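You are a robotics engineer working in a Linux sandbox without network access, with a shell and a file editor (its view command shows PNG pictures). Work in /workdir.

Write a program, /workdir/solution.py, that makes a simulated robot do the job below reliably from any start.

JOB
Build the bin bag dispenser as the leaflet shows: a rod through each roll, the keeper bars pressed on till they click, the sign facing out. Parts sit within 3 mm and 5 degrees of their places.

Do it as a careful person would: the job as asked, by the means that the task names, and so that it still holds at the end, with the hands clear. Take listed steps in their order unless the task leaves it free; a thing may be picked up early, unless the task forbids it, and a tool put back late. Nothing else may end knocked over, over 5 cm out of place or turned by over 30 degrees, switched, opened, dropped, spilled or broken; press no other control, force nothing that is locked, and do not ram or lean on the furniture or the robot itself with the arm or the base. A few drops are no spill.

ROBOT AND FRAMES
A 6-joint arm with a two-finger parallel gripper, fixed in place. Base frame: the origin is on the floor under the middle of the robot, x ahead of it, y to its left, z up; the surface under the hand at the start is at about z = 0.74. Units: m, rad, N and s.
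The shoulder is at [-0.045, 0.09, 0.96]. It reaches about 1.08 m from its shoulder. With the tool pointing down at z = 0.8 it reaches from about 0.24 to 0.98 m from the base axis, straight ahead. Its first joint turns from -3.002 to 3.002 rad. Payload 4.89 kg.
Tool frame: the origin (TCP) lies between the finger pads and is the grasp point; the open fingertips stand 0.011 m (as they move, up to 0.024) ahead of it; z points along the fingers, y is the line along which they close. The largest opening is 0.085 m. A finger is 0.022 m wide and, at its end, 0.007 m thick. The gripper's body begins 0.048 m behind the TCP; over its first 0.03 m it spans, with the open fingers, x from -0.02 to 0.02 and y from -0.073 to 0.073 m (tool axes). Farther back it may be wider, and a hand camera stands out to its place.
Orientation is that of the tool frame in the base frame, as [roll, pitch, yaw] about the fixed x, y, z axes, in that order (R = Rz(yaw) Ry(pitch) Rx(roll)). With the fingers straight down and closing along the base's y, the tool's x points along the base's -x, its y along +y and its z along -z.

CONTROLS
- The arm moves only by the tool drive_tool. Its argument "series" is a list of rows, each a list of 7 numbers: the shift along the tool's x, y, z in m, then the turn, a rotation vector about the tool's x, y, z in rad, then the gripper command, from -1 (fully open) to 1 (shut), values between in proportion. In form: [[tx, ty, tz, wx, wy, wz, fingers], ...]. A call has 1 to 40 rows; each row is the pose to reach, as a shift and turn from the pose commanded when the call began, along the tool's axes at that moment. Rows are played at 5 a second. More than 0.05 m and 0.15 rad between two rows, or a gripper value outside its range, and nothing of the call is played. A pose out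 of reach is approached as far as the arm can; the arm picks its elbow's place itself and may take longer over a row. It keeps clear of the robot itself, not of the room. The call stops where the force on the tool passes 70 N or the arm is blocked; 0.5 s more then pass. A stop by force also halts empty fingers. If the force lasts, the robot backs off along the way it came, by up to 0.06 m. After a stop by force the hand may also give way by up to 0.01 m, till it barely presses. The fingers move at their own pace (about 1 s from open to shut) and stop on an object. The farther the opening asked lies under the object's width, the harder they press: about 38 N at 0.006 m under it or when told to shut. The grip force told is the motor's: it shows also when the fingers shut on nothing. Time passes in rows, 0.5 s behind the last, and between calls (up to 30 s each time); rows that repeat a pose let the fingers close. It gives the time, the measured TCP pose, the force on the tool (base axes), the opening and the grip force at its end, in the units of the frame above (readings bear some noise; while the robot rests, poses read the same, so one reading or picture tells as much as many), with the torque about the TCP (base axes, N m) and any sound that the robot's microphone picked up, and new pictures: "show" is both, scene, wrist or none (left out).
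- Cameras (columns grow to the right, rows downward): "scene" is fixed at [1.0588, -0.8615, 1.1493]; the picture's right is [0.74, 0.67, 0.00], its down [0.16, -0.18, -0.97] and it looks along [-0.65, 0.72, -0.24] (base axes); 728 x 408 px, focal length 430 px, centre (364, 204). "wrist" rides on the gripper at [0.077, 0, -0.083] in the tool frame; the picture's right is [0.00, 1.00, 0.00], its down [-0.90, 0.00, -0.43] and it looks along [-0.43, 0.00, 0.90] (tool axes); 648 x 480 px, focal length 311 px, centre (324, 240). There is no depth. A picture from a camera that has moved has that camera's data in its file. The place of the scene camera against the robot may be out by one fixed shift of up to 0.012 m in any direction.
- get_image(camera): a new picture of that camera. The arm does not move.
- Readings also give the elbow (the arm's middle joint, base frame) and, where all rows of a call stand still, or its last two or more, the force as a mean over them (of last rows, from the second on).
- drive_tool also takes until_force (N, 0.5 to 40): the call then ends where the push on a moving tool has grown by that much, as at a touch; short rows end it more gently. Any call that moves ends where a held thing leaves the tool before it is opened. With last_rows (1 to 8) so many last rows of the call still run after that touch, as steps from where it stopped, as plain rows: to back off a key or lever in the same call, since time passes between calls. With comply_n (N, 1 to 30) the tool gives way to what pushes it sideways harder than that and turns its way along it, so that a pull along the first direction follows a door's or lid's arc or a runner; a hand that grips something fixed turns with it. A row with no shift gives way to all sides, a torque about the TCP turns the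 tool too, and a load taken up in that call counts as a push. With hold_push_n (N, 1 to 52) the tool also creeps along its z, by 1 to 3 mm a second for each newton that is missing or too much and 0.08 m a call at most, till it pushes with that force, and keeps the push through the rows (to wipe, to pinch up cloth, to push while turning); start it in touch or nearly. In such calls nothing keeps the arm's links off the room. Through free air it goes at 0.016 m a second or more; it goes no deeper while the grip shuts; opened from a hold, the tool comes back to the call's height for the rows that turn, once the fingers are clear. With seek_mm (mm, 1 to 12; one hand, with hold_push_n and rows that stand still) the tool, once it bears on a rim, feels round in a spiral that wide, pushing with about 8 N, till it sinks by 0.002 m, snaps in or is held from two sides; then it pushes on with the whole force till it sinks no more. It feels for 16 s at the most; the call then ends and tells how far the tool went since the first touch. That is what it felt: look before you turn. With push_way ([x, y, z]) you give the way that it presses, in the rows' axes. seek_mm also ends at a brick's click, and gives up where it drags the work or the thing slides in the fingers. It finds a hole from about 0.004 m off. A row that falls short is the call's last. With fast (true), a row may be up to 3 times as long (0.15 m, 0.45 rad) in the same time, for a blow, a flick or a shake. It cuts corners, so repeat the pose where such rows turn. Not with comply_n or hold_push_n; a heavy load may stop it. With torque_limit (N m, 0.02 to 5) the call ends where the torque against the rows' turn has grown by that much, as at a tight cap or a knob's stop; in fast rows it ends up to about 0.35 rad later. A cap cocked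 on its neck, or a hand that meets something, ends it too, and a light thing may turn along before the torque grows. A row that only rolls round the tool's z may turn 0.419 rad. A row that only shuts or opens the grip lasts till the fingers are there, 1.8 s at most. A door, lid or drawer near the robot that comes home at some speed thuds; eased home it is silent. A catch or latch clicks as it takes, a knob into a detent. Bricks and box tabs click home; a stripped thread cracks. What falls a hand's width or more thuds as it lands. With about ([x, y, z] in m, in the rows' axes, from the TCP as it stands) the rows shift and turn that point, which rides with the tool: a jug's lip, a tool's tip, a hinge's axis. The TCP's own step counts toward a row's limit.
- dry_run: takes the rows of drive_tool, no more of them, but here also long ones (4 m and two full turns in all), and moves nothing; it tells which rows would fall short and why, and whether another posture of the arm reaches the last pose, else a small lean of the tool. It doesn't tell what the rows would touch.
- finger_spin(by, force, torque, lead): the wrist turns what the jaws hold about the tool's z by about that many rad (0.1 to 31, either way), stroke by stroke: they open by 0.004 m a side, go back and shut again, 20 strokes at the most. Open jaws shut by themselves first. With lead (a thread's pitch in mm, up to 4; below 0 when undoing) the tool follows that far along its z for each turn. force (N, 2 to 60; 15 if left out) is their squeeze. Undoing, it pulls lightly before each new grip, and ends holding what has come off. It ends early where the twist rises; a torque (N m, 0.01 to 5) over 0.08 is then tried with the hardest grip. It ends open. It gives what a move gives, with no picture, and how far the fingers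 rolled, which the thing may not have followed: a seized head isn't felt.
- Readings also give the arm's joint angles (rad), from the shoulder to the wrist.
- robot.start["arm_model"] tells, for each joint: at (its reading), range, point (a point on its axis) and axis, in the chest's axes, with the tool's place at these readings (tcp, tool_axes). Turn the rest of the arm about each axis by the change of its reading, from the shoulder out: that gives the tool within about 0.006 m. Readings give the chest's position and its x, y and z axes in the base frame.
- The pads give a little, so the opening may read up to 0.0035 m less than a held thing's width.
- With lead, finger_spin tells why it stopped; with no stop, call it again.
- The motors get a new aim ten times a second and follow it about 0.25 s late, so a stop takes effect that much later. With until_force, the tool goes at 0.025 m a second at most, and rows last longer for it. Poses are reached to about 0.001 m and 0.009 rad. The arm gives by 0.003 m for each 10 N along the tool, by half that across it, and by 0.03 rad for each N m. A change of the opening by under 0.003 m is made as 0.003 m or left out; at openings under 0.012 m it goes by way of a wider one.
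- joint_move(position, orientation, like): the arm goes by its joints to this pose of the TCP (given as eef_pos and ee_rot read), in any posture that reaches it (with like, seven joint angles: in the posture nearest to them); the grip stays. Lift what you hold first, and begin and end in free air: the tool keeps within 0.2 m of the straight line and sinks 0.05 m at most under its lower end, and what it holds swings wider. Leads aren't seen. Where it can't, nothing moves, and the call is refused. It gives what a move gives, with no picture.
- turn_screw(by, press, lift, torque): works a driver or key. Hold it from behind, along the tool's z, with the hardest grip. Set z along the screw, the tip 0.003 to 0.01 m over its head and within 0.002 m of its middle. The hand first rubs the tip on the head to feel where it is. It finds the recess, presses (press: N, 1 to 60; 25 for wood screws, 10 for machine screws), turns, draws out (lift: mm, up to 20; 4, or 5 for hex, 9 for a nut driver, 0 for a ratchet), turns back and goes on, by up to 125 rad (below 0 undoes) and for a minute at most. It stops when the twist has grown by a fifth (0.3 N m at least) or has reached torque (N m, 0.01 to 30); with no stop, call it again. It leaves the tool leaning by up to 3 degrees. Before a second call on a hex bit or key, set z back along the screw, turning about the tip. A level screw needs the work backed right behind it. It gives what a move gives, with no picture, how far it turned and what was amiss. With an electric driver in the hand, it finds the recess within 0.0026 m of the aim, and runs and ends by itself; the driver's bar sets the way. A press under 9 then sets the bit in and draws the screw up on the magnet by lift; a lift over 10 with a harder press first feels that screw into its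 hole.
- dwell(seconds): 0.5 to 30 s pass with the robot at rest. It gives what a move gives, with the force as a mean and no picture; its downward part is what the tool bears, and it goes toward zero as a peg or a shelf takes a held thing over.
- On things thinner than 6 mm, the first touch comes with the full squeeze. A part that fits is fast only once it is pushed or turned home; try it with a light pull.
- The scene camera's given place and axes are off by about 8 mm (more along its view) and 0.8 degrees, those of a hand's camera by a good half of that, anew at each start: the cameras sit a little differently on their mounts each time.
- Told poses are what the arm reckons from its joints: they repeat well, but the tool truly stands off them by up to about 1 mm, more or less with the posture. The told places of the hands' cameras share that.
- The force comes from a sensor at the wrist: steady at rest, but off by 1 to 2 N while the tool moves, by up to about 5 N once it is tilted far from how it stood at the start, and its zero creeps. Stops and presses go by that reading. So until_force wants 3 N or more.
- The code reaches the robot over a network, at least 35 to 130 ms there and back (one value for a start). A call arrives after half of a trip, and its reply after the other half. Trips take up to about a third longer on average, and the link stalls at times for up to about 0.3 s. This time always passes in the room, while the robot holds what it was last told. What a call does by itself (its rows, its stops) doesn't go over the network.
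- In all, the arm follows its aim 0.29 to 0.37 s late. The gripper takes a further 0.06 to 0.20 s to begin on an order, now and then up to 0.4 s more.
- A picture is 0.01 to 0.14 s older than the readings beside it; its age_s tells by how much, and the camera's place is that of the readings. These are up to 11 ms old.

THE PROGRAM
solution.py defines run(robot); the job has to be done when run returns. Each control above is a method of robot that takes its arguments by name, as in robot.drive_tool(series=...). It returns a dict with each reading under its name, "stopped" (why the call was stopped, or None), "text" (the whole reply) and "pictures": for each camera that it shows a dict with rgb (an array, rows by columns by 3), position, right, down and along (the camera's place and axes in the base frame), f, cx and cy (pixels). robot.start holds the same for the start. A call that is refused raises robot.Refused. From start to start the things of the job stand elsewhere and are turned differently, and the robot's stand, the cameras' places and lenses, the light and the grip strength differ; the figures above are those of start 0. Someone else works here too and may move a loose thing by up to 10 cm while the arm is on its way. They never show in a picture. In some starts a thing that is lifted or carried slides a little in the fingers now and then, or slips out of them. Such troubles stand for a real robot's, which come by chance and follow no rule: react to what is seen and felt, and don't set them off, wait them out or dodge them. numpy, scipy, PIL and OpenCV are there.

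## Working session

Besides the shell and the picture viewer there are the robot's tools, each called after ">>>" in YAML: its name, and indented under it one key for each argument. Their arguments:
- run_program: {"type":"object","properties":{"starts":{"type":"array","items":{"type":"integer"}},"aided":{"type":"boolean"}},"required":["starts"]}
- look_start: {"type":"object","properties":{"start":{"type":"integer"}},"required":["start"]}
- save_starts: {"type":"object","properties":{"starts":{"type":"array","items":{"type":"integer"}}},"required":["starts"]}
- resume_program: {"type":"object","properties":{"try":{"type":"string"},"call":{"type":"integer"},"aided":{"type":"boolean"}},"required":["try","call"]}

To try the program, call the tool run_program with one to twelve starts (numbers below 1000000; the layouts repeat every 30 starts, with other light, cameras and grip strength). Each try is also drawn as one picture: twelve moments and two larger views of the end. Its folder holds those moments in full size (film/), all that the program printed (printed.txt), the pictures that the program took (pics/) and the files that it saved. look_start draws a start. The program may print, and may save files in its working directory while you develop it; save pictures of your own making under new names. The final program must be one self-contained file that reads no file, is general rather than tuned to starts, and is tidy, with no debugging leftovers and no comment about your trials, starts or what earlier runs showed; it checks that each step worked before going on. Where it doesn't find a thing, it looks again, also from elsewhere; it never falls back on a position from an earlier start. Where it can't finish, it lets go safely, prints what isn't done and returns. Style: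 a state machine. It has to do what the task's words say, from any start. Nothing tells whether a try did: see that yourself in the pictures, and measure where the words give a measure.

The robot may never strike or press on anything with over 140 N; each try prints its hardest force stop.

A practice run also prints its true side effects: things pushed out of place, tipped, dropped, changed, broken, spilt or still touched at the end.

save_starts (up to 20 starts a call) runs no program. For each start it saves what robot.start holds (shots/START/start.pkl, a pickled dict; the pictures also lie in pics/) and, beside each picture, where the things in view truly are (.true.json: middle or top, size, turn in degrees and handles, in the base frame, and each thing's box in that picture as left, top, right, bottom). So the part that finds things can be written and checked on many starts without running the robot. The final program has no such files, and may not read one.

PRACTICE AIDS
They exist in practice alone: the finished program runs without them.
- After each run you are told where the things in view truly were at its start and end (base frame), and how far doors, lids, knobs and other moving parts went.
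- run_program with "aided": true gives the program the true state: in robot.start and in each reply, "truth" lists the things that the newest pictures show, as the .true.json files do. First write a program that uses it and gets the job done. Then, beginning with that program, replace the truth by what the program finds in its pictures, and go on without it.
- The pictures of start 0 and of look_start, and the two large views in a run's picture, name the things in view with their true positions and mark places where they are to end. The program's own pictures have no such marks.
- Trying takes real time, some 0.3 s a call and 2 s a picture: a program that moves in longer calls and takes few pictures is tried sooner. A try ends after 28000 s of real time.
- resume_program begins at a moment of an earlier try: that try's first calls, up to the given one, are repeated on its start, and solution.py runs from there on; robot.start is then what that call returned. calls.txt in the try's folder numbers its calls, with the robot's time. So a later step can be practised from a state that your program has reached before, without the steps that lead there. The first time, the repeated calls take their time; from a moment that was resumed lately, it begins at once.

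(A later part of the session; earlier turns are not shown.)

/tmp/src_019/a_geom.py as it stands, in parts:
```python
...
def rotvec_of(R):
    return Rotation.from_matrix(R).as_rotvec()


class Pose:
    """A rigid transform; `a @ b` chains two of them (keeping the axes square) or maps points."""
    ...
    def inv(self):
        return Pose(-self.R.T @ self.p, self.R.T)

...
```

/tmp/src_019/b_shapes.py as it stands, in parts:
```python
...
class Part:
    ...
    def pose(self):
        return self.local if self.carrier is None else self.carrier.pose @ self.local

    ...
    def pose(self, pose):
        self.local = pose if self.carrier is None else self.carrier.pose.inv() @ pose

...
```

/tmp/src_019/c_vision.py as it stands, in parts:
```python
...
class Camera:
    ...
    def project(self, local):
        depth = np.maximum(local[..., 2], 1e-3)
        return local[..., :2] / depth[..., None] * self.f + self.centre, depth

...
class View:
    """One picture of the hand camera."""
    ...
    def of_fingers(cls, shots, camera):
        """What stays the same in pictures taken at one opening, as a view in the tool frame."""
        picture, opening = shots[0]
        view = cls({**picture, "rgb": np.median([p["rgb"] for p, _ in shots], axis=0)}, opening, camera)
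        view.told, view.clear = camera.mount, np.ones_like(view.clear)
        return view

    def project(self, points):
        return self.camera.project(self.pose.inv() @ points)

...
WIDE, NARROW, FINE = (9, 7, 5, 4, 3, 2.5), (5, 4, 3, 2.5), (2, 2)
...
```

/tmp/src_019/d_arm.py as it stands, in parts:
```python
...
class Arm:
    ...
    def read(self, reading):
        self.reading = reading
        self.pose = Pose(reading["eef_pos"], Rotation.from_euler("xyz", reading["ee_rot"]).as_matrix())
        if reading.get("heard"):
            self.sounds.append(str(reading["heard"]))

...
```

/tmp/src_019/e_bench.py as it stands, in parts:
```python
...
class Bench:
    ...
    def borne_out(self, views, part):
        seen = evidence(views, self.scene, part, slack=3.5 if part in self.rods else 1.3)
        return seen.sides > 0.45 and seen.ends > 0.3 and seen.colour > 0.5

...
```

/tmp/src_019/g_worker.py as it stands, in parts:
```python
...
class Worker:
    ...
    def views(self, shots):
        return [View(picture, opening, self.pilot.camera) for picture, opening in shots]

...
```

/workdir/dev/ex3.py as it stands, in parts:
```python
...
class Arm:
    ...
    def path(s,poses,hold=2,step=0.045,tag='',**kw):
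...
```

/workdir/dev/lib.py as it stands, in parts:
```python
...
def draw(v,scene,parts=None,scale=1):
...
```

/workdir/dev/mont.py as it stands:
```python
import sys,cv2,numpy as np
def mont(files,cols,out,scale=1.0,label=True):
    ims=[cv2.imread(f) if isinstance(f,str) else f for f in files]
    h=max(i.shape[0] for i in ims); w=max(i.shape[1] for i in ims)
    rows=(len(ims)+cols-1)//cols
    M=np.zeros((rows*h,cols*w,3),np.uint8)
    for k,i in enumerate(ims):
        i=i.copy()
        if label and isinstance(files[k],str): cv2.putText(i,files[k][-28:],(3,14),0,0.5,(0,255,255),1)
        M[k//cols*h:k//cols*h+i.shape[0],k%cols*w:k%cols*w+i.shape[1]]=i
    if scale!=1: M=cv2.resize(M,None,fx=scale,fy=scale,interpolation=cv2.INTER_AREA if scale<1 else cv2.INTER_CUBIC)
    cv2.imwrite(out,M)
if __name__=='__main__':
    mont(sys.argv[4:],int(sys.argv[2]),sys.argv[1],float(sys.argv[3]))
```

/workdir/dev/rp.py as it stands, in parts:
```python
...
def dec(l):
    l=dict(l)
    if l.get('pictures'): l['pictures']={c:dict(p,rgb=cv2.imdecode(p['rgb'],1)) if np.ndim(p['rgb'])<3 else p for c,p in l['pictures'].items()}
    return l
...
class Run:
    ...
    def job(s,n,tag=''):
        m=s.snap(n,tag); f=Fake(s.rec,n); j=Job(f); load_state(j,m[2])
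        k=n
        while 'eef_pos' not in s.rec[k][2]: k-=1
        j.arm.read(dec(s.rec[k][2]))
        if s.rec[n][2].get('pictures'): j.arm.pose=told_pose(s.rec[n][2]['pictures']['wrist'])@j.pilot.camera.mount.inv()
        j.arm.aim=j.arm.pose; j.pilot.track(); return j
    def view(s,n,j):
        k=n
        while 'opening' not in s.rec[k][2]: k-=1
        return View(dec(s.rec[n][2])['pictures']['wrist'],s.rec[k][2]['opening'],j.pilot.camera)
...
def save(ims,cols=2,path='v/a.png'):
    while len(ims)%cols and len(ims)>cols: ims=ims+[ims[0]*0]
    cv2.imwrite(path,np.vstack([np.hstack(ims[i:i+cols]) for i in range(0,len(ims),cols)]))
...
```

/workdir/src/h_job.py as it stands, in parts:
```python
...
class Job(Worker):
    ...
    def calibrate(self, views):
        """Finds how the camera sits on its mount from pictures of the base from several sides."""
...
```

>>> run_program:
  starts: [0,3,6,7]
  aided: true

```text
start 0: the program ran to its end; ended at 257 s after 143 calls; force stops 0; side effects: none; picture: runs/019_start0/film.png
truly, at the start (base frame, m): dispenser base middle [0.403, 0.422, 0.752], turned 129.0 degrees; side plate middle [0.505, 0.29, 0.779], turned -49.0 degrees; side plate middle [0.534, 0.256, 0.779], turned -49.0 degrees; rod middle [0.188, 0.595, 0.76], turned -29.0 degrees; black bag roll middle [0.171, 0.773, 0.822], turned -11.0 degrees; rod middle [0.222, 0.575, 0.76], turned -29.0 degrees; green bag roll middle [0.318, 0.759, 0.822], turned 0.0 degrees; rod middle [0.257, 0.556, 0.76], turned -29.0 degrees; blue bag roll middle [0.079, 0.623, 0.822], turned 114.0 degrees; colour sign middle [0.564, 0.222, 0.764], turned -139.0 degrees; keeper bar middle [0.603, 0.188, 0.748], turned -44.0 degrees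; keeper bar middle [0.804, 0.287, 0.748], turned -56.0 degrees; rod rest middle [0.224, 0.575, 0.751], turned 61.0 degrees; dispenser leaflet middle [0.668, 0.59, 0.873], turned -46.0 degrees
truly, at the end (base frame, m): dispenser base middle [0.403, 0.422, 0.752], turned 129.0 degrees; side plate middle [0.345, 0.467, 0.762], turned -51.0 degrees; side plate middle [0.534, 0.256, 0.779], turned -49.0 degrees; rod middle [0.188, 0.595, 0.76], turned -29.0 degrees; black bag roll middle [0.171, 0.773, 0.822], turned -11.0 degrees; rod middle [0.222, 0.575, 0.76], turned -29.0 degrees; green bag roll middle [0.318, 0.759, 0.822], turned 0.0 degrees; rod middle [0.257, 0.556, 0.76], turned -29.0 degrees; blue bag roll middle [0.079, 0.623, 0.822], turned 114.0 degrees; colour sign middle [0.564, 0.222, 0.764], turned -139.0 degrees; keeper bar middle [0.603, 0.188, 0.748], turned -44.0 degrees; keeper bar middle [0.804, 0.287, 0.748], turned -56.0 degrees; rod rest middle [0.224, 0.575, 0.751], turned 61.0 degrees; dispenser leaflet middle [0.668, 0.59, 0.873], turned -46.0 degrees
Setback while trying to stand a side plate in its channel: the part has slipped out of the fingers.
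Setback while trying to stand a side plate in its channel: the side plate has not been found.
Setback while trying to stand a side plate in its channel: the side plate has not been found.
Setback while trying to stand a side plate in its channel: the fingers did not shut on the side plate.
Setback while trying to stand a side plate in its channel: the fingers did not shut on the side plate.
Setback while trying to stand a side plate in its channel: the fingers did not shut on the side plate.
Setback while trying to stand a side plate in its channel: the fingers did not shut on the side plate.
Not done: side plate, side plate, blue roll, green roll, black roll, keeper bar, keeper bar, sign.

start 3: the program ran to its end; ended at 1143 s after 580 calls; force stops 0; side effects: none; picture: runs/019_start3/film.png
truly, at the start (base frame, m): dispenser base middle [0.456, 0.56, 0.752], turned -56.0 degrees; side plate middle [0.575, 0.433, 0.779], turned -44.0 degrees; side plate middle [0.608, 0.402, 0.779], turned -44.0 degrees; rod middle [0.264, 0.745, 0.76], turned -42.0 degrees; black bag roll middle [0.145, 0.755, 0.822], turned 38.0 degrees; rod middle [0.293, 0.718, 0.76], turned -42.0 degrees; green bag roll middle [0.245, 0.902, 0.822], turned -72.0 degrees; rod middle [0.323, 0.692, 0.76], turned -42.0 degrees; blue bag roll middle [0.104, 0.836, 0.822], turned 149.0 degrees; colour sign middle [0.64, 0.371, 0.764], turned -134.0 degrees; keeper bar middle [0.706, 0.328, 0.748], turned -42.0 degrees; keeper bar middle [0.721, 0.28, 0.748], turned 138.0 degrees; plate rack middle [0.608, 0.402, 0.75], turned -44.0 degrees
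truly, at the end (base frame, m): dispenser base middle [0.452, 0.557, 0.752], turned -56.0 degrees; side plate middle [0.513, 0.484, 0.781], turned -56.0 degrees; side plate middle [0.408, 0.642, 0.781], turned -56.0 degrees; rod middle [0.46, 0.563, 0.796], turned -146.0 degrees; black bag roll middle [0.401, 0.523, 0.792], turned -146.0 degrees; rod middle [0.521, 0.601, 0.796], turned 34.0 degrees; green bag roll middle [0.462, 0.561, 0.792], turned -146.0 degrees; rod middle [0.402, 0.521, 0.796], turned -146.0 degrees; blue bag roll middle [0.52, 0.602, 0.792], turned 33.0 degrees; colour sign middle [0.358, 0.495, 0.766], turned -56.0 degrees; keeper bar middle [0.513, 0.484, 0.815], turned 123.0 degrees; keeper bar middle [0.408, 0.642, 0.815], turned 124.0 degrees; plate rack middle [0.607, 0.403, 0.75], turned -44.0 degrees; dispenser leaflet middle [0.661, 0.741, 0.873], turned -46.0 degrees; rod rest middle [0.294, 0.718, 0.751], turned 48.0 degrees
Setback while trying to thread a rod into the roll: the part has slipped out of the fingers.
Setback while trying to hang the roll in its notches: the rod is not where it was.
Setback while trying to hang the roll in its notches: the rod is not where it was.
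Setback while trying to hang the roll in its notches: the rod is not where it was.
Setback while trying to hang the roll in its notches: the rod is not where it was.
Setback while trying to press a keeper bar on: the part has slipped out of the fingers.
Not done: side plate, side plate, sign.

start 6: the program ran to its end; ended at 824 s after 421 calls; force stops 0; side effects: none; picture: runs/019_start6/film.png
truly, at the start (base frame, m): dispenser base middle [0.391, 0.363, 0.752], turned -42.0 degrees; side plate middle [0.523, 0.262, 0.779], turned -50.0 degrees; side plate middle [0.552, 0.228, 0.779], turned -50.0 degrees; rod middle [0.193, 0.516, 0.76], turned -31.0 degrees; black bag roll middle [0.091, 0.629, 0.822], turned 103.0 degrees; rod middle [0.227, 0.495, 0.76], turned -31.0 degrees; green bag roll middle [0.19, 0.693, 0.822], turned 135.0 degrees; rod middle [0.262, 0.474, 0.76], turned -31.0 degrees; blue bag roll middle [0.039, 0.532, 0.822], turned 130.0 degrees; colour sign middle [0.581, 0.193, 0.764], turned -140.0 degrees; keeper bar middle [0.699, 0.179, 0.748], turned -41.0 degrees; keeper bar middle [0.717, 0.07, 0.748], turned -58.0 degrees; plate rack middle [0.552, 0.228, 0.75], turned -50.0 degrees
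truly, at the end (base frame, m): dispenser base middle [0.391, 0.363, 0.752], turned -42.0 degrees; side plate middle [0.469, 0.306, 0.781], turned -42.0 degrees; side plate middle [0.328, 0.435, 0.781], turned -43.0 degrees; rod middle [0.398, 0.371, 0.796], turned -132.0 degrees; black bag roll middle [0.35, 0.318, 0.792], turned -133.0 degrees; rod middle [0.447, 0.424, 0.796], turned -132.0 degrees; green bag roll middle [0.399, 0.371, 0.792], turned -132.0 degrees; rod middle [0.351, 0.317, 0.796], turned -132.0 degrees; blue bag roll middle [0.446, 0.424, 0.792], turned -132.0 degrees; colour sign middle [0.314, 0.279, 0.766], turned -42.0 degrees; keeper bar middle [0.469, 0.306, 0.815], turned -42.0 degrees; keeper bar middle [0.328, 0.435, 0.815], turned -43.0 degrees; plate rack middle [0.551, 0.228, 0.75], turned -50.0 degrees; dispenser leaflet middle [0.489, 0.619, 0.873], turned -45.0 degrees; rod rest middle [0.228, 0.495, 0.751], turned 59.0 degrees
Setback while trying to find the parts: the pictures of the base do not agree.
Setback while trying to find the parts: the pictures of the base do not agree.
Not done: side plate, side plate, sign.

start 7: the program ran to its end; ended at 905 s after 462 calls; force stops 0; side effects: none; picture: runs/019_start7/film.png
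truly, at the start (base frame, m): dispenser base middle [0.382, 0.447, 0.752], turned 138.0 degrees; side plate middle [0.522, 0.36, 0.779], turned -42.0 degrees; side plate middle [0.556, 0.33, 0.779], turned -42.0 degrees; rod middle [0.225, 0.653, 0.76], turned -50.0 degrees; black bag roll middle [0.325, 0.819, 0.822], turned -144.0 degrees; rod middle [0.251, 0.622, 0.76], turned -50.0 degrees; green bag roll middle [0.115, 0.776, 0.822], turned 66.0 degrees; rod middle [0.276, 0.591, 0.76], turned -50.0 degrees; blue bag roll middle [0.049, 0.659, 0.822], turned 164.0 degrees; colour sign middle [0.589, 0.3, 0.764], turned -132.0 degrees; keeper bar middle [0.614, 0.173, 0.748], turned -40.0 degrees; keeper bar middle [0.703, 0.134, 0.748], turned -21.0 degrees; plate rack middle [0.556, 0.33, 0.75], turned -42.0 degrees; rod rest middle [0.252, 0.621, 0.751], turned 40.0 degrees; dispenser leaflet middle [0.627, 0.611, 0.873], turned -42.0 degrees
truly, at the end (base frame, m): dispenser base middle [0.382, 0.447, 0.752], turned 138.0 degrees; side plate middle [0.305, 0.504, 0.781], turned -42.0 degrees; side plate middle [0.446, 0.376, 0.781], turned -42.0 degrees; rod middle [0.376, 0.44, 0.796], turned -132.0 degrees; black bag roll middle [0.423, 0.494, 0.792], turned 48.0 degrees; rod middle [0.326, 0.388, 0.796], turned 48.0 degrees; green bag roll middle [0.375, 0.44, 0.792], turned -132.0 degrees; rod middle [0.424, 0.492, 0.796], turned 48.0 degrees; blue bag roll middle [0.327, 0.386, 0.792], turned 48.0 degrees; colour sign middle [0.458, 0.532, 0.766], turned 138.0 degrees; keeper bar middle [0.446, 0.376, 0.815], turned -42.0 degrees; keeper bar middle [0.305, 0.504, 0.815], turned 138.0 degrees; rod rest middle [0.251, 0.621, 0.751], turned 40.0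 degrees; dispenser leaflet middle [0.627, 0.611, 0.873], turned -42.0 degrees; plate rack middle [0.556, 0.33, 0.75], turned -42.0 degrees
Setback while trying to hang the roll in its notches: the rod is not where it was.
Setback while trying to hang the roll in its notches: the rod is not where it was.
Setback while trying to hang the roll in its notches: the arm was held up on its way.
Not done: side plate, side plate, black roll, sign.
```

```bash
cd /workdir; ALL=1 dev/lg 19_0 25 75
```

```text
    .25 t=66.3 18r  [0.5608, 0.3207, 1.0261] F[-0.6, 1.4, 0.5] o=0.0851
  seen#26 plate rack True 80/83/90 err [1.0, 1.4, 0.9] tilt 0
  seen#26 side plate True 88/100/92 err [0.7, 0.9, 0.9] tilt 0
    .27 t=69.0 7r  [0.4785, 0.2666, 0.8754] F[0.8, 0.6, 1.1] o=0.0216
  one#28 plate rack True [0.85, 0.81, 0.9] err [1.0, 1.2, 0.9] tilt 0
    .29 t=70.8 4r  [0.479, 0.2664, 0.8455] F[0.1, 0.9, 1.2] o=0.0216
    .30 t=73.1 8r 7 [0.4792, 0.2667, 0.8148] F[0.6, 0.7, 1.6] o=0.0216
    .31 t=74.6 1r  [0.4793, 0.2667, 0.8148] F[0.6, 0.5, 1.9] o=0.0061
    .32 t=75.9 3r  [0.4787, 0.2663, 0.8451] F[-0.4, 0.1, -0.8] o=0.0061
    .33 t=77.4 4r  [0.479, 0.2665, 0.8753] F[0.1, 1.2, -1.7] o=0.0061
  load#34 side plate 83/79/82 [-35.5, -0.0, 34.9] pitch -0.1 slope -0.0 err [0.9, 0.2, 1.3] tilt 0
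    .35 t=81.6 18r  [0.3083, 0.4677, 1.0016] F[-0.7, 0.8, 0.4] o=0.0 heard:thud STOP stopped in row 14: the held thing left the tool; the command
!! the part has slipped out of the fingers
    .36 t=83.0 1r  [0.3087, 0.4676, 1.0017] F[-0.5, 0.2, 0.4] o=0.0099
    .37 t=85.0 6r  [0.3699, 0.5412, 1.0955] F[0.2, 0.4, 0.9] o=0.0848
    .39 t=87.7 10r  [0.3967, 0.4846, 1.0955] F[-0.6, 1.9, -0.4] o=0.0848
  berth#40 side plate False table err [-23.2, 7.2, 8.2] tilt 71
    .41 t=93.5 18r  [0.3096, 0.5452, 1.0955] F[0.4, 0.3, 0.1] o=0.0848
  berth#42 side plate False table err [-23.2, 7.2, 8.2] tilt 71
  fallen#42 side plate False table [0.336 0.49  0.77 ] [ 0.01 -0.    1.  ] err [-23.2, 7.2, 8.2] tilt 71
    .43 t=99.8 19r  [0.5373, 0.0473, 1.1911] F[-0.3, 1.8, 0.5] o=0.0848
    .45 t=102.2 8r  [0.4667, 0.2704, 1.1902] F[0.0, 0.3, 0.4] o=0.0848
    .47 t=104.6 8r  [0.309, 0.4426, 1.1896] F[0.0, 0.6, -0.1] o=0.0848
    .49 t=107.2 9r  [0.0934, 0.5313, 1.189] F[-0.1, 1.1, 0.0] o=0.0848
    .51 t=109.7 8r  [0.1283, 0.7287, 1.1589] F[0.2, 0.1, 0.1] o=0.0848
    .53 t=112.7 11r  [0.4243, 0.6065, 1.1602] F[0.2, 0.6, -0.1] o=0.0848
    .55 t=115.7 11r  [0.6408, 0.3699, 1.1604] F[-0.4, 0.3, 0.6] o=0.0848
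    .57 t=118.7 11r  [0.7364, 0.0645, 1.1602] F[-0.9, 0.8, 0.8] o=0.0848
  berth#58 side plate False table err [-23.2, 7.2, 8.2] tilt 71
  fallen#58 side plate False table [0.336 0.49  0.77 ] [ 0.01 -0.    1.  ] err [-23.2, 7.2, 8.2] tilt 71
== PLATE 58 t 118.7 cpu 35
!! the side plate has not been found
    .59 t=126.9 19r  [0.3712, 0.54, 1.0957] F[0.2, 1.0, 0.1] o=0.0848
    .61 t=129.7 10r  [0.3974, 0.4843, 1.096] F[-1.0, 0.1, 0.2] o=0.0848
  berth#62 side plate False table err [-23.2, 7.2, 8.2] tilt 71
    .63 t=135.3 17r  [0.3103, 0.5456, 1.0958] F[0.4, 0.9, 0.1] o=0.0848
  berth#64 side plate False table err [-23.2, 7.2, 8.2] tilt 71
  fallen#64 side plate False table [0.336 0.49  0.77 ] [ 0.01 -0.    1.  ] err [-23.2, 7.2, 8.2] tilt 71
    .65 t=141.5 19r  [0.5376, 0.0473, 1.1904] F[-0.3, 1.1, -0.2] o=0.0848
    .67 t=143.8 8r  [0.4679, 0.2703, 1.19] F[-0.3, 0.8, 0.2] o=0.0848
    .69 t=146.2 8r  [0.3099, 0.4422, 1.1901] F[-0.5, 0.7, -0.5] o=0.0848
    .71 t=148.8 9r  [0.094, 0.5327, 1.1898] F[-0.7, 1.0, 0.8] o=0.0848
    .73 t=151.2 8r  [0.129, 0.7291, 1.1597] F[-0.2, 0.8, 0.9] o=0.0848
    .75 t=154.2 11r  [0.4249, 0.606, 1.1599] F[-0.9, 0.4, 0.8] o=0.0848
```

View /workdir/runs/019_start0/film.png

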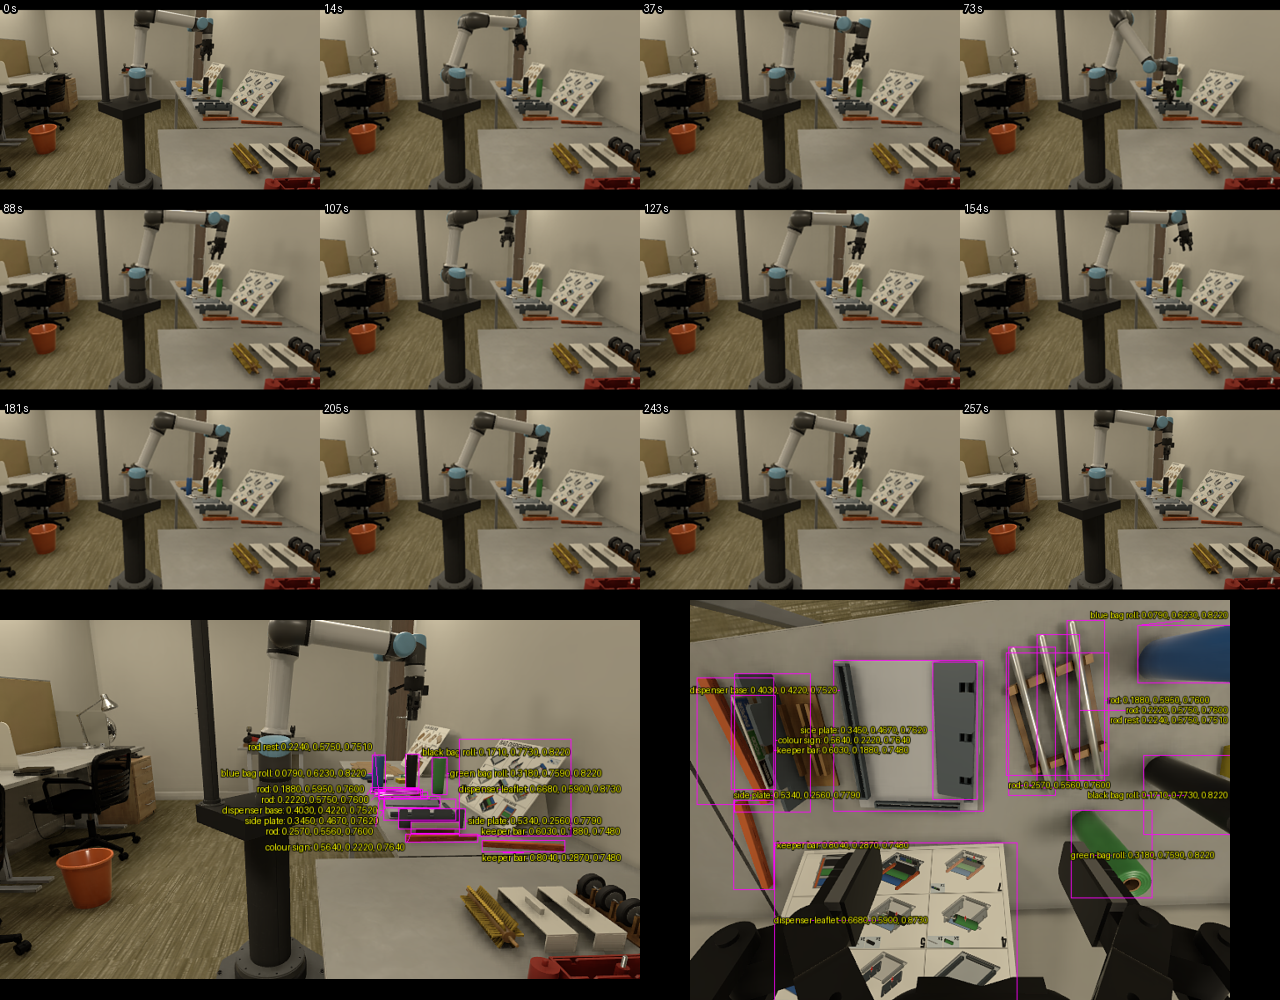

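```bash
cd /workdir && grep -n '!!\|==' runs/019_start3/log.txt | cut -c1-100 | tr '\n' ';'; echo; dev/lg 19_3 560 | tail -32
```

```text
1:== SURVEY 0 t 0 cpu 0;30:== PLATE 24 t 38.2 cpu 31;58:== PLATE 46 t 97.9 cpu 34;86:== LAY 68 t 129.6 cpu 36;108:== THREAD 87 t 173.5 cpu 42;117:!! the part has slipped out of the fingers;124:== THREAD 102 t 197.4 cpu 44;153:== CENTRE 128 t 246.7 cpu 49;167:== HANG 140 t 267.4 cpu 50;192:== LAY 161 t 303.6 cpu 56;214:== THREAD 180 t 344.8 cpu 62;243:== CENTRE 206 t 396.3 cpu 68;257:== HANG 218 t 416.8 cpu 69;287:!! the rod is not where it was;303:== HANG 263 t 500.3 cpu 94;328:== LAY 284 t 550.5 cpu 103;350:== THREAD 303 t 592.4 cpu 110;379:== CENTRE 329 t 645.0 cpu 116;393:== CENTRE 341 t 665.9 cpu 117;407:== HANG 353 t 689.1 cpu 118;437:!! the rod is not where it was;453:== HANG 398 t 772.4 cpu 142;483:!! the rod is not where it was;489:== HANG 427 t 836.4 cpu 160;519:!! the rod is not where it was;535:== HANG 472 t 926.8 cpu 185;560:== KEEPER 493 t 976.0 cpu 199;575:!! the part has slipped out of the fingers;581:== KEEPER 511 t 1010.2 cpu 202;606:== KEEPER 532 t 1053.0 cpu 208;631:== SIGN 553 t 1091.2 cpu 214;660:== INSPECT 575 t 1130.5 cpu 221;
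  load#563 sign 100/100/94 [0.4, 0.0, 31.7] pitch 0.1 slope 0.0 err [-0.1, -0.9, 1.0] tilt 1
  load#565 sign 90/100/96 [0.3, 0.1, 32.4] pitch -0.4 slope 0.3 err [-0.3, 0.7, 0.1] tilt 0
  one#565 base True [0.64, 0.55, 0.86] err [-1.2, 0.6, 0.9] tilt 0
  load#567 sign 100/100/94 [0.4, 0.0, 31.7] pitch 0.2 slope -0.4 err [-0.4, 0.3, 1.0] tilt 0
  one#567 base True [0.72, 0.55, 0.83] err [-0.4, 1.0, 0.9] tilt 0
    .569 t=1121.9 12r 12 [0.3576, 0.4951, 0.7985] F[0.4, -0.1, 2.6] o=0.004 TOUCH 10
  load#570 sign 100/100/83 [0.5, 0.0, 31.2] pitch 0.6 slope -0.5 err [-0.7, 0.0, 1.2] tilt 0
  seen#575 base True 45/97/60 err [-0.6, 0.6, 0.9] tilt 0
  seen#575 sign True 100/100/100 err [-0.8, -0.1, 0.9] tilt 0
  seated True 100/100/100 err [-0.5, -0.2, 0.9] tilt 0
== INSPECT 575 t 1130.5 cpu 221
  seen#577 base True 75/100/75 err [-0.9, 0.4, 0.9] tilt 0
  seen#579 base True 54/100/73 err [-0.4, 0.3, 0.9] tilt 0
  seen#579 side plate False 100/100/35 err [-0.5, -0.5, 0.9] tilt 0
  seen#579 keeper bar True 88/96/56 err [0.4, 0.7, 0.1] tilt 0
  seen#579 blue roll True 87/67/96 err [-0.3, 0.3, 0.4] tilt 90
  seen#579 side plate False 100/100/43 err [0.3, -0.2, 0.9] tilt 0
  seen#579 black roll True 57/48/67 err [0.0, 0.5, 0.4] tilt 90
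  seen#579 keeper bar True 92/95/92 err [0.1, -0.3, 0.1] tilt 0
  seen#579 sign False 100/23/28 err [-0.7, -0.3, 0.9] tilt 0
  seen#579 green roll True 86/66/98 err [0.7, -0.2, 0.4] tilt 90
```

```bash
cd /workdir && dev/lg 19_6 0 70 | head -30; grep -n '!!\|==' runs/019_start7/log.txt | cut -c1-100 | tr '\n' ';'
```

```text
== SURVEY 0 t 0 cpu 0
  find#16 base True 65/82/93 [0.393 0.357 0.752]
  cal [ 3.2 14.  -4.7] [  6.9 -20.1   9.6] 0.74
  cal [10.2 13.9  0. ] [ 18.7 -11.6  -7.3] 0.74
  seen#24 base True 61/68/87 err [3.3, 0.1, 0.0] tilt 0
  seen#24 base False 30/50/96 err [3.3, 0.1, 0.0] tilt 0
!! the pictures of the base do not agree
== SURVEY 24 t 39.8 cpu 4
  find#40 base True 66/83/96 [0.393 0.357 0.752]
  cal [ 2.2 13.9 -5. ] [  6.4 -20.6  11.8] 0.74
  cal [10.5 13.5 -0.3] [ 17.5 -12.5  -7.1] 0.7398
  seen#48 base True 66/67/88 err [3.6, 0.0, -0.2] tilt 0
  seen#48 base False 29/50/94 err [3.6, 0.0, -0.2] tilt 0
!! the pictures of the base do not agree
== SURVEY 48 t 81.7 cpu 7
  find#64 base True 65/86/96 [0.393 0.357 0.752]
1:== SURVEY 0 t 0 cpu 0;30:== PLATE 24 t 39.7 cpu 26;58:== PLATE 46 t 97.5 cpu 29;86:== LAY 68 t 130.6 cpu 33;108:== THREAD 87 t 172.8 cpu 39;137:== CENTRE 113 t 224.2 cpu 43;151:== HANG 125 t 245.2 cpu 44;181:!! the rod is not where it was;197:== HANG 170 t 324.9 cpu 61;227:!! the rod is not where it was;231:== HANG 197 t 376.5 cpu 71;256:== LAY 218 t 411.9 cpu 77;278:== THREAD 237 t 455.2 cpu 84;307:== CENTRE 263 t 506.8 cpu 89;321:== HANG 275 t 528.0 cpu 90;346:== LAY 296 t 567.2 cpu 98;368:== THREAD 315 t 610.4 cpu 104;397:== CENTRE 341 t 660.8 cpu 108;411:== HANG 353 t 682.1 cpu 109;418:!! the arm was held up on its way;425:== HANG 366 t 703.5 cpu 113;450:== KEEPER 387 t 747.1 cpu 122;483:== KEEPER 414 t 802.1 cpu 130;508:== SIGN 435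 t 842.6 cpu 134;537:== INSPECT 457 t 885.7 cpu 139;
```

```bash
cd /workdir && dev/lg 19_7 125 200; echo; ALL=1 dev/lg 19_7 353 368
```

```text
  one#127 plate rack True [0.57, 0.73, 0.93] err [-1.2, 0.4, 0.8] tilt 0
    .129 t=252.3 8r 7 [0.5274, 0.3326, 0.7943] F[-0.3, -0.2, 0.4] o=0.0624
  load#133 blue roll 68/58/87 [1.3, -0.2, 10.9] pitch -0.2 slope 0.2 err [0.4, -0.6, 1.1] tilt 90
  load#135 blue roll 92/56/90 [1.3, -0.0, 10.5] pitch -0.2 slope 0.1 err [-0.3, -1.1, 2.3] tilt 90
  one#135 base True [1.0, 0.97, 0.97] err [0.4, 0.1, 0.8] tilt 0
  load#137 blue roll 97/60/90 [1.3, -0.0, 10.3] pitch -0.3 slope -0.0 err [-0.3, -1.1, 1.6] tilt 90
  one#137 base True [0.81, 1.0, 0.96] err [0.3, -0.2, 0.8] tilt 0
    .139 t=273.6 9r 5 [0.3295, 0.3848, 0.8067] F[-0.3, 0.1, -0.9] o=0.0511
    .141 t=276.6 2r 4 [0.3278, 0.386, 0.8048] F[0.2, 0.0, -1.0] o=0.0511 TOUCH 2
  seen#146 base True 88/100/96 err [0.1, -0.5, 0.8] tilt 0
  seen#146 rod False 39/46/96 err [0.5, -2.5, 0.8] tilt 90
  seen#146 rod False 31/33/94 err [0.5, 1.5, 0.8] tilt 90
  seen#148 base True 93/100/96 err [-0.3, -0.5, 0.8] tilt 0
  seen#148 rod False 44/28/93 err [0.3, -1.2, 0.8] tilt 90
  seen#148 rod False 40/35/93 err [0.4, 1.9, 0.8] tilt 90
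!! the rod is not where it was
  berth#152 rod False blue roll err [0.3, -1.2, 0.8] tilt 90
  berth#154 rod False blue roll err [0.3, -1.2, 0.8] tilt 90
  fallen#154 rod False blue roll [0.327 0.387 0.797] [-0.  0.  1.] err [0.3, -1.2, 0.8] tilt 90
  berth#170 rod True blue roll err [0.3, 0.7, 0.8] tilt 90
== HANG 170 t 324.9 cpu 61
  one#172 base True [0.78, 0.61, 0.96] err [0.5, -0.3, 0.8] tilt 0
    .174 t=339.5 8r 7 [0.3269, 0.3863, 0.8044] F[-0.4, -0.4, 0.6] o=0.0624
  load#178 blue roll 97/54/90 [0.2, 0.0, 10.4] pitch -0.1 slope 0.2 err [-0.2, -1.1, 1.8] tilt 90
  load#180 blue roll 94/60/90 [0.3, 0.0, 10.5] pitch -0.2 slope 0.0 err [-0.5, -1.1, 1.8] tilt 90
  one#180 base True [0.98, 0.99, 0.97] err [0.5, -0.2, 0.8] tilt 0
  load#182 blue roll 97/59/90 [0.3, 0.0, 10.5] pitch -0.1 slope -0.0 err [-0.2, -1.2, 1.8] tilt 90
  one#182 base True [0.74, 1.0, 0.97] err [0.1, 0.0, 0.8] tilt 0
    .184 t=357.5 9r 5 [0.3265, 0.3872, 0.8073] F[0.5, -0.2, -1.1] o=0.0504
    .186 t=360.4 2r 4 [0.3272, 0.3867, 0.8047] F[0.3, -0.5, -1.1] o=0.0504 TOUCH 2
  seen#191 base True 82/100/95 err [0.2, -0.3, 0.8] tilt 0
  seen#191 rod False 37/46/96 err [0.1, 1.9, 0.8] tilt 90
  seen#191 rod False 37/46/96 err [0.1, 1.9, 0.8] tilt 90
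  seen#193 base True 93/100/94 err [-0.1, -0.1, 0.8] tilt 0
  seen#193 rod False 32/35/95 err [0.3, 2.3, 0.8] tilt 90
  seen#193 rod False 35/50/94 err [0.3, -1.3, 0.8] tilt 90
!! the rod is not where it was
  berth#197 rod True blue roll err [0.3, 2.5, 0.8] tilt 90
== HANG 197 t 376.5 cpu 71
  one#199 base True [0.82, 0.62, 0.95] err [0.4, -0.1, 0.8] tilt 0

    .354 t=685.2 7r  [0.526, 0.3316, 0.8547] F[0.2, -0.2, 0.4] o=0.0617
  one#355 plate rack True [0.63, 0.62, 0.92] err [0.2, 0.8, 0.8] tilt 0
    .356 t=687.4 4r  [0.5262, 0.3316, 0.8249] F[0.0, -0.5, 0.2] o=0.0617
    .357 t=689.8 8r 7 [0.5266, 0.3314, 0.7949] F[-0.1, -0.1, 0.5] o=0.0617
    .358 t=691.8 1r  [0.5266, 0.3316, 0.7952] F[-0.3, -0.3, 2.7] o=0.0504
    .359 t=693.2 3r  [0.5263, 0.3314, 0.8251] F[-0.2, -1.0, 3.4] o=0.0293 STOP stopped in row 3: the held thing left the tool; the commande
!! the arm was held up on its way
    .360 t=694.8 1r  [0.5272, 0.3317, 0.8273] F[0.5, -0.2, 4.6] o=0.0396
    .361 t=696.1 3r  [0.526, 0.3311, 0.855] F[-0.1, -0.5, -0.2] o=0.0396
    .362 t=697.7 4r  [0.5263, 0.3314, 0.8849] F[-0.1, -0.3, -0.4] o=0.0396
    .363 t=700.6 10r  [0.5779, 0.3631, 1.0967] F[-0.3, -0.5, -0.3] o=0.0852
    .365 t=703.5 10r  [0.5801, 0.3015, 1.0961] F[-0.3, 0.0, -0.2] o=0.0852
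  berth#366 black roll True plate rack err [-1.1, 0.5, 0.6] tilt 90
== HANG 366 t 703.5 cpu 113
    .367 t=709.9 15r  [0.5262, 0.3315, 0.8546] F[0.0, -0.6, 0.3] o=0.0624
  one#368 plate rack True [0.7, 0.56, 0.92] err [-0.0, -0.1, 0.8] tilt 0
```

```bash
cd /workdir && cat dev/lib.py | head -40; python - <<'E'
exec(open('dev/rp.py').read())
r=Run('19_7')
j=r.job(146,'seen rod'); v=r.view(146,j)
px,_=v.project(j.bench.rolls[0].centre); print(px)
a=draw(v,j.bench.scene,scale=2); b=draw(v,[],scale=2)
x,y=(px*2).astype(int)
c=lambda im: cv2.resize(im[max(y-110,0):y+110,max(x-300,0):x+300],None,fx=2,fy=2,interpolation=cv2.INTER_CUBIC)
save([c(a),c(b)],1)
E
```

```text
import sys,pickle,time,os
sys.path.insert(0,'dev')
for f in sorted(os.listdir('src')):
    if f.endswith('.py'): exec(compile(open(f'src/{f}').read(),f'src/{f}','exec'))
from lay2 import load
from mont import mont
STARTS=(1,2,5,8,9,13,15,17,19,23,27,28)
def pose_of(l): return Pose(l['eef_pos'],Rotation.from_euler('xyz',l['ee_rot']).as_matrix())
def view_of(l,cam): return View(l['pictures']['wrist'],l['opening'],cam)
def camera_of(log):
    cam=Camera(log[0]['pictures']['wrist'],pose_of(log[0])); cam.learn_grey([l['pictures']['wrist'] for l in log]); return cam
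def u8(v): return np.clip(v.rgb[:,:,::-1]*150,0,255).astype(np.uint8)
def truth_of(s,log):
    T=[]
    for l in log+[{'truth':load(s)}]:
        for t in l['truth']:
            if not any(u['name']==t['name'] and np.linalg.norm(vec(*u['centre'])-t['centre'])<0.01 for u in T): T.append(t)
    return T
NAMES={'base':'dispenser base','leaflet':'dispenser leaflet','sign':'colour sign','blue roll':'blue bag roll','green roll':'green bag roll','black roll':'black bag roll'}
def err(part,T):
    ts=[t for t in T if t['name']==NAMES.get(part.name,part.name)]
    if not ts: return None
    c=part.pose@(0,0.0965,0.1325) if part.name=='leaflet' else part.centre
    return min((c-t['centre'] for t in ts),key=np.linalg.norm)*1000
def draw(v,scene,parts=None,scale=1):
    im=u8(v); im[v.clear==0]=im[v.clear==0]//2+np.uint8([40,0,0]); im=cv2.resize(im,None,fx=scale,fy=scale,interpolation=cv2.INTER_CUBIC)
    for p in parts or scene:
        e=Edges(v,p,scene,3); pts=e.points; shift,trust=e.strongest()
        if not len(pts): continue
        for q,sh,t in zip(v.project(pts)[0],shift,trust):
            cv2.circle(im,tuple(int(round((c+0.5)*scale-0.5)) for c in q),1,(0,255,0) if t>0.2 and abs(sh)<1.3 else (0,0,255),-1)
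    return im
[325.93617526 150.55616989]
```

View /workdir/v/a.png

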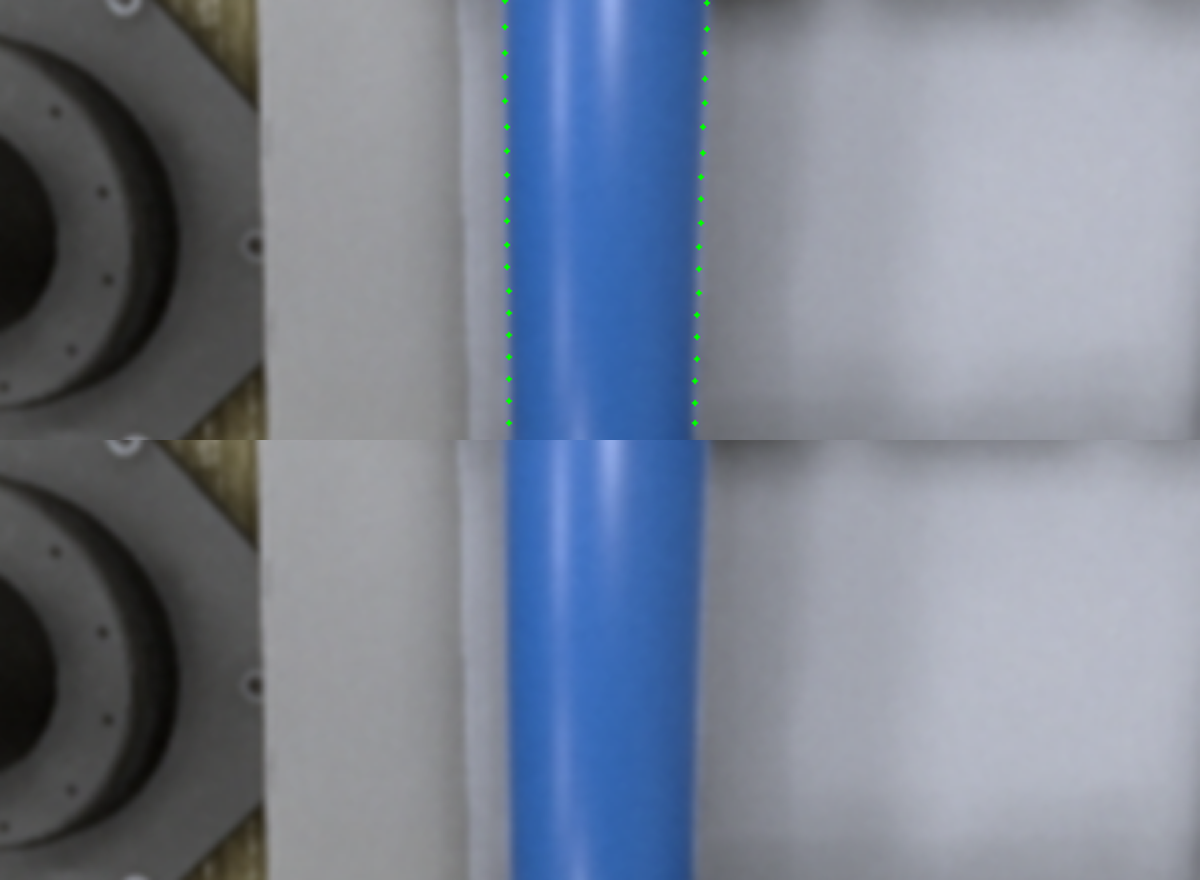

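```bash
cd /workdir && cat > /tmp/ends.py <<'E'
exec(open('dev/rp.py').read())
ims=[]
for run,n in (('19_7',146),('19_7',148),('19_3',239),('19_3',241)):
    r=Run(run)
    n=[m[0] for m in r.models if m[0]>=n and m[1]=='seen rod'][0]
    j=r.job(n,'seen rod'); v=r.view(n,j)
    rod=min([p for p in j.bench.rods if p.carrier in j.bench.rolls],key=lambda p:np.linalg.norm(p.centre-v.pose.p)+ (p.carrier in j.done))
    a=draw(v,j.bench.scene,[rod],scale=5)
    for s in (-1,1):
        x,y=(v.project(rod.pose@(0,s*0.1,0))[0]*5).astype(int); a2=cv2.copyMakeBorder(a,200,200,200,200,0)
        ims.append(a2[y+50:y+350,x+50:x+350])
save(ims,4)
E
python /tmp/ends.py
```

```text
(no output)
```

View /workdir/v/a.png

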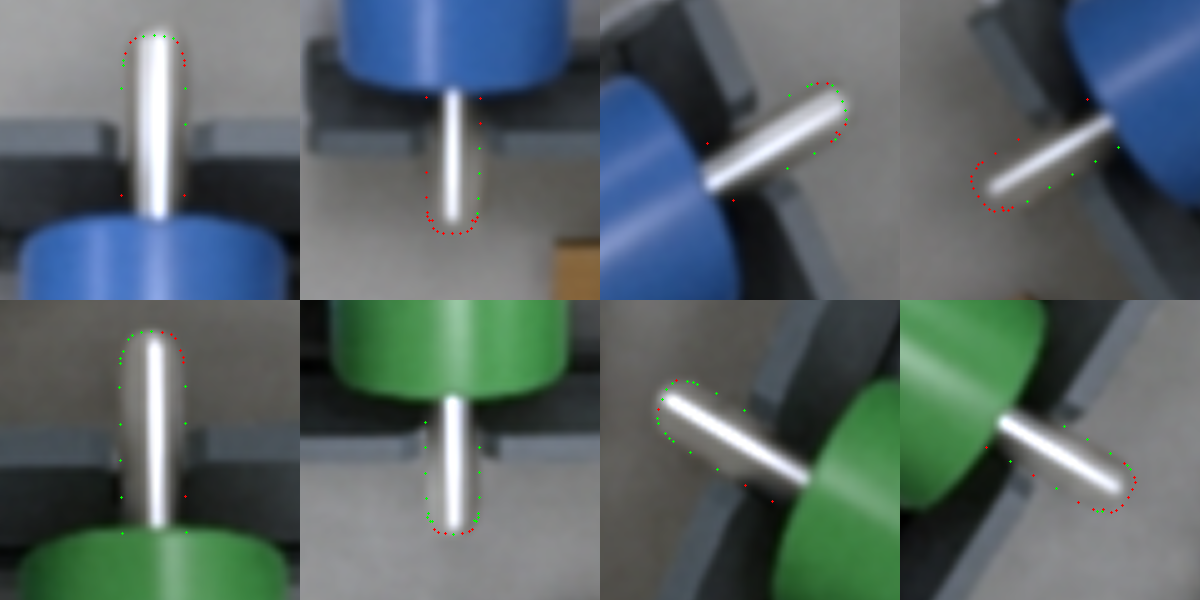

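```bash
cd /workdir && dev/lg 19_6 60 75 | head -30; python - <<'E'
exec(open('dev/rp.py').read())
r=Run('19_6')
j=r.job(16,'find base')
ims=[]
for n in (4,6,12,14,18,20):
    v=r.view(n,j); im=draw(v,j.bench.scene,scale=2)
    x,y=(v.project(j.bench.base.centre)[0]*2).astype(int); a=cv2.copyMakeBorder(im,400,400,400,400,0)
    ims.append(cv2.resize(a[y+100:y+700,x+100:x+700],(420,420)))
save(ims,3)
E
```

```text
  find#64 base True 65/86/96 [0.393 0.357 0.752]
  cal [ 7.3 14.5 -4.9] [  7.4 -17.1   1. ] 0.7398
  cal [ 3.3  3.5 -0. ] [-0.   2.5 -5.5] 0.7399
  seen#72 base True 60/96/91 err [0.5, 0.4, -0.1] tilt 0
  seen#72 base True 82/89/94 err [0.5, 0.4, -0.1] tilt 0
  seen#72 base True 73/91/91 err [0.5, 0.4, -0.1] tilt 0
  seen#72 base True 80/100/93 err [0.5, 0.4, -0.1] tilt 0
  find#72 plate rack True 98/79/82 [0.552 0.227 0.75 ]
  find#72 rod rest True 67/43/53 [0.229 0.495 0.751]
  find#72 leaflet True 69/70/72 [0.477 0.606 0.872]
  find#72 blue roll True 90/88/83 [0.039 0.532 0.822]
  find#72 green roll True 83/90/87 [0.19  0.693 0.822]
  find#72 black roll True 96/100/86 [0.091 0.63  0.822]
  find#72 keeper bar True 100/100/88 [0.699 0.178 0.748]
  find#72 keeper bar True 100/100/86 [0.717 0.069 0.748]
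  cal [ 3.4  4.7 -0.5] [ 2.   2.3 -6.3] 0.7409
== PLATE 72 t 123.7 cpu 36
  seen#74 plate rack True 80/72/88 err [0.5, 0.1, 0.9] tilt 0
  seen#74 side plate True 73/100/96 err [0.2, 0.5, 0.9] tilt 0
  one#76 plate rack True [0.68, 0.87, 0.9] err [0.1, 0.2, 0.9] tilt 0Traceback (most recent call last):
  File "<stdin>", line 8, in <module>
cv2.error: OpenCV(4.12.0) /io/opencv/modules/imgproc/src/resize.cpp:4208: error: (-215:Assertion failed) !ssize.empty() in function 'resize'
```

View /workdir/v/a.png

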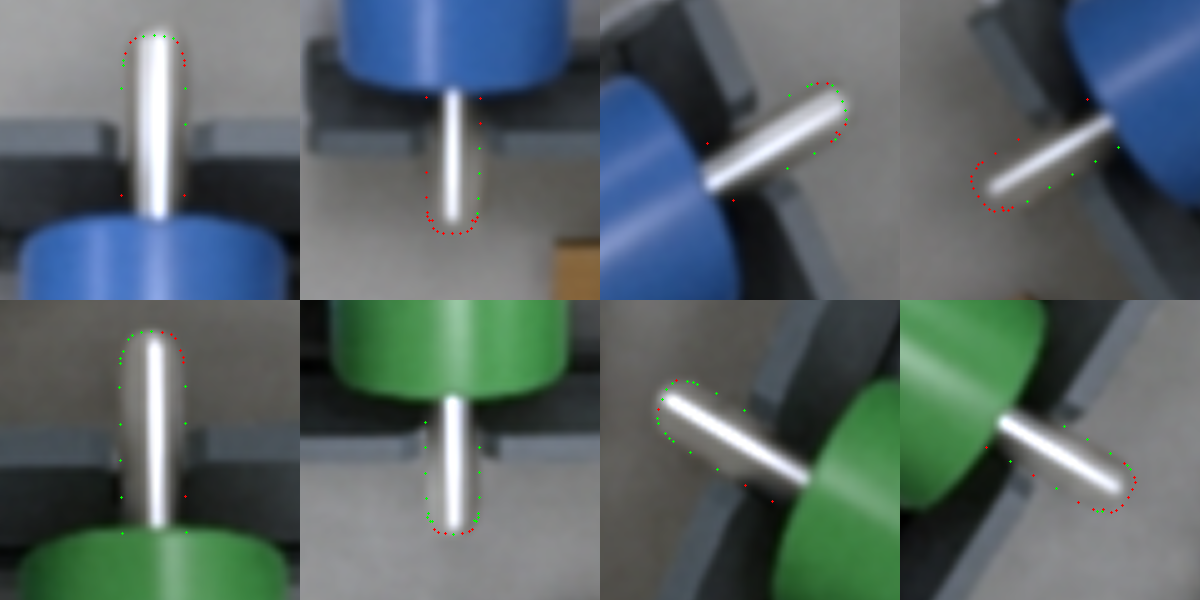

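```bash
cd /workdir && nproc && ls runs | tr '\n' ' ' && cat > dev/calb.py <<'E'
exec(open('dev/rp.py').read())
from multiprocessing import Pool
def cases():
    out=[]
    for d in sorted(glob.glob('runs/0*')):
        if not os.path.exists(d+'/rec.pkl'): continue
        k=str(int(d[5:8]))+'_'+d.split('start')[1]
        try: r=Run(k); ms=[m for m in r.models if m[1]=='find base']; fin=[m for m in r.models if m[1]=='cal'][-1]
        except Exception as e: continue
        if not isinstance(fin[2],dict) or 'parts' not in fin[2]: continue
        for m in ms:
            if m[0]%24==16 and len(r.rec)>m[0]+8: out.append((k,m[0]))
    return out
def one(a):
    (k,n),name=a
    cv2.setNumThreads(1)
    r=Run(k); fin=[m for m in r.models if m[1]=='cal'][-1][2]['cam']
    j=r.job(n,'find base'); b=j.bench; cam=j.pilot.camera
    shots=[(dec(r.rec[i][2])['pictures']['wrist'],r.rec[i-1][2]['opening']) for i in range(n-14,n+9,2)]
    vs=j.views(shots); t=time.time()
    VAR[name](b,vs[:8],vs[8:],View.of_fingers(shots,cam))
    e=Pose(*fin[:2]).inv()@cam.error
    return k,n,np.linalg.norm(e.p)*1000,np.linalg.norm(rotvec_of(e.R))*1000,all(b.borne_out([v],b.base) for v in vs[8:]),time.time()-t
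def v0(b,far,close,f): b.calibrate(far,WIDE); b.calibrate(far+close,(14,11)+WIDE)
def v1(b,far,close,f): b.calibrate(far+close,(14,11)+WIDE)
def v2(b,far,close,f): b.calibrate(far+close,(14,14,11,11)+WIDE)
def v3(b,far,close,f): b.calibrate(far+close,(20,14,11)+WIDE,f)
def v4(b,far,close,f): b.calibrate(close,(14,11,9)); b.calibrate(far+close,(11,)+WIDE)
VAR={k:v for k,v in globals().items() if k[0]=='v' and k[1:].isdigit()}
if __name__=='__main__':
    cs=cases(); print(len(cs),cs)
    with Pool(os.cpu_count()) as p:
        for name in sys.argv[1:]:
            res=p.map(one,[(c,name) for c in cs])
            print(name,' '.join('%.0f/%.0f%s'%(a,b,'' if ok else '!') for _,_,a,b,ok,_ in res),'t %.1f'%np.mean([x[-1] for x in res]))
E
OMP_NUM_THREADS=1 OPENBLAS_NUM_THREADS=1 python dev/calb.py v0 v1 v2 v3 v4
```

```text
2
003_start0 004_start0 005_start0 006_start1 006_start13 006_start15 006_start17 006_start19 006_start2 006_start23 006_start27 006_start28 006_start5 006_start8 006_start9 007_start0 008_start0 009_start0 010_start0 011_start0 012_start0 013_start1 013_start5 014_start1 014_start5 015_start1 015_start5 016_start1 016_start5 017_start0 017_start2 017_start5 017_start6 018_start2 018_start3 018_start4 018_start5 018_start6 018_start7 019_start0 019_start3 019_start6 019_start7 28 [('10_0', 16), ('11_0', 16), ('12_0', 16), ('13_1', 16), ('13_5', 16), ('14_1', 16), ('14_5', 16), ('15_1', 16), ('15_5', 16), ('16_1', 16), ('16_1', 304), ('16_5', 16), ('17_0', 16), ('17_2', 16), ('17_5', 16), ('17_6', 16), ('18_2', 16), ('18_3', 16), ('18_4', 16), ('18_5', 16), ('18_6', 16), ('18_7', 16), ('19_0', 16), ('19_3', 16), ('19_6', 16), ('19_6', 40), ('19_6', 64), ('19_7', 16)]multiprocessing.pool.RemoteTraceback: 
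"""
Traceback (most recent call last):
  File "/workdir/dev/calb.py", line 19, in one
    shots=[(dec(r.rec[i][2])['pictures']['wrist'],r.rec[i-1][2]['opening']) for i in range(n-14,n+9,2)]
            ~~~~~~~~~~~~~~~~^^^^^^^^^^^^
KeyError: 'pictures'
"""

The above exception was the direct cause of the following exception:

Traceback (most recent call last):
  File "/workdir/dev/calb.py", line 34, in <module>
    res=p.map(one,[(c,name) for c in cs])
KeyError: 'pictures'
```

```bash
cd /workdir && sed -i 's/if m\[0\]%24==16 and len/if m[0] in (16,40,64) and int(d[5:8])>=13 and len/' dev/calb.py && export OMP_NUM_THREADS=1 OPENBLAS_NUM_THREADS=1 && python dev/calb.py v0 v1 v2 v3 v4 2>&1 | tail -7 | cut -c1-400
```

```text
24 [('13_1', 16), ('13_5', 16), ('14_1', 16), ('14_5', 16), ('15_1', 16), ('15_5', 16), ('16_1', 16), ('16_5', 16), ('17_0', 16), ('17_2', 16), ('17_5', 16), ('17_6', 16), ('18_2', 16), ('18_3', 16), ('18_4', 16), ('18_5', 16), ('18_6', 16), ('18_7', 16), ('19_0', 16), ('19_3', 16), ('19_6', 16), ('19_6', 40), ('19_6', 64), ('19_7', 16)]
v0 1/1 2/4 1/1 2/4 1/2 2/4 1/1 2/5 1/2 1/3 2/5 1/2 1/3 1/1 1/2 2/5 1/2 1/2 1/2 1/1 11/22! 11/22! 1/2 1/1 t 0.8
v1 1/2 2/4 1/1 2/4 1/2 2/4 1/2 2/5 1/2 1/3 2/5 1/2 1/3 1/1 1/2 2/5 1/2 1/2 1/2 1/1 1/2 1/2 1/2 1/1 t 0.7
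v2 1/2 2/4 1/1 2/4 1/2 2/4 1/2 2/5 1/2 1/3 2/5 1/2 1/3 1/1 1/2 2/5 1/2 1/2 1/2 1/1 1/2 1/2 1/2 1/1 t 0.8
v3 1/1 1/2 1/1 1/1 1/1 1/2 1/1 0/1 1/1 0/1 0/1 0/1 0/1 0/1 1/2 0/1 0/1 1/1 1/1 0/1 0/0 0/1 0/1 1/1 t 0.8
v4 1/2 2/4 1/1 2/5 1/2 2/4 1/2 2/5 1/2 1/3 2/5 5/11 1/3 0/1 1/2 2/5 5/12 1/2 1/1 0/1 11/39! 5/11 5/11 1/2 t 0.7
```

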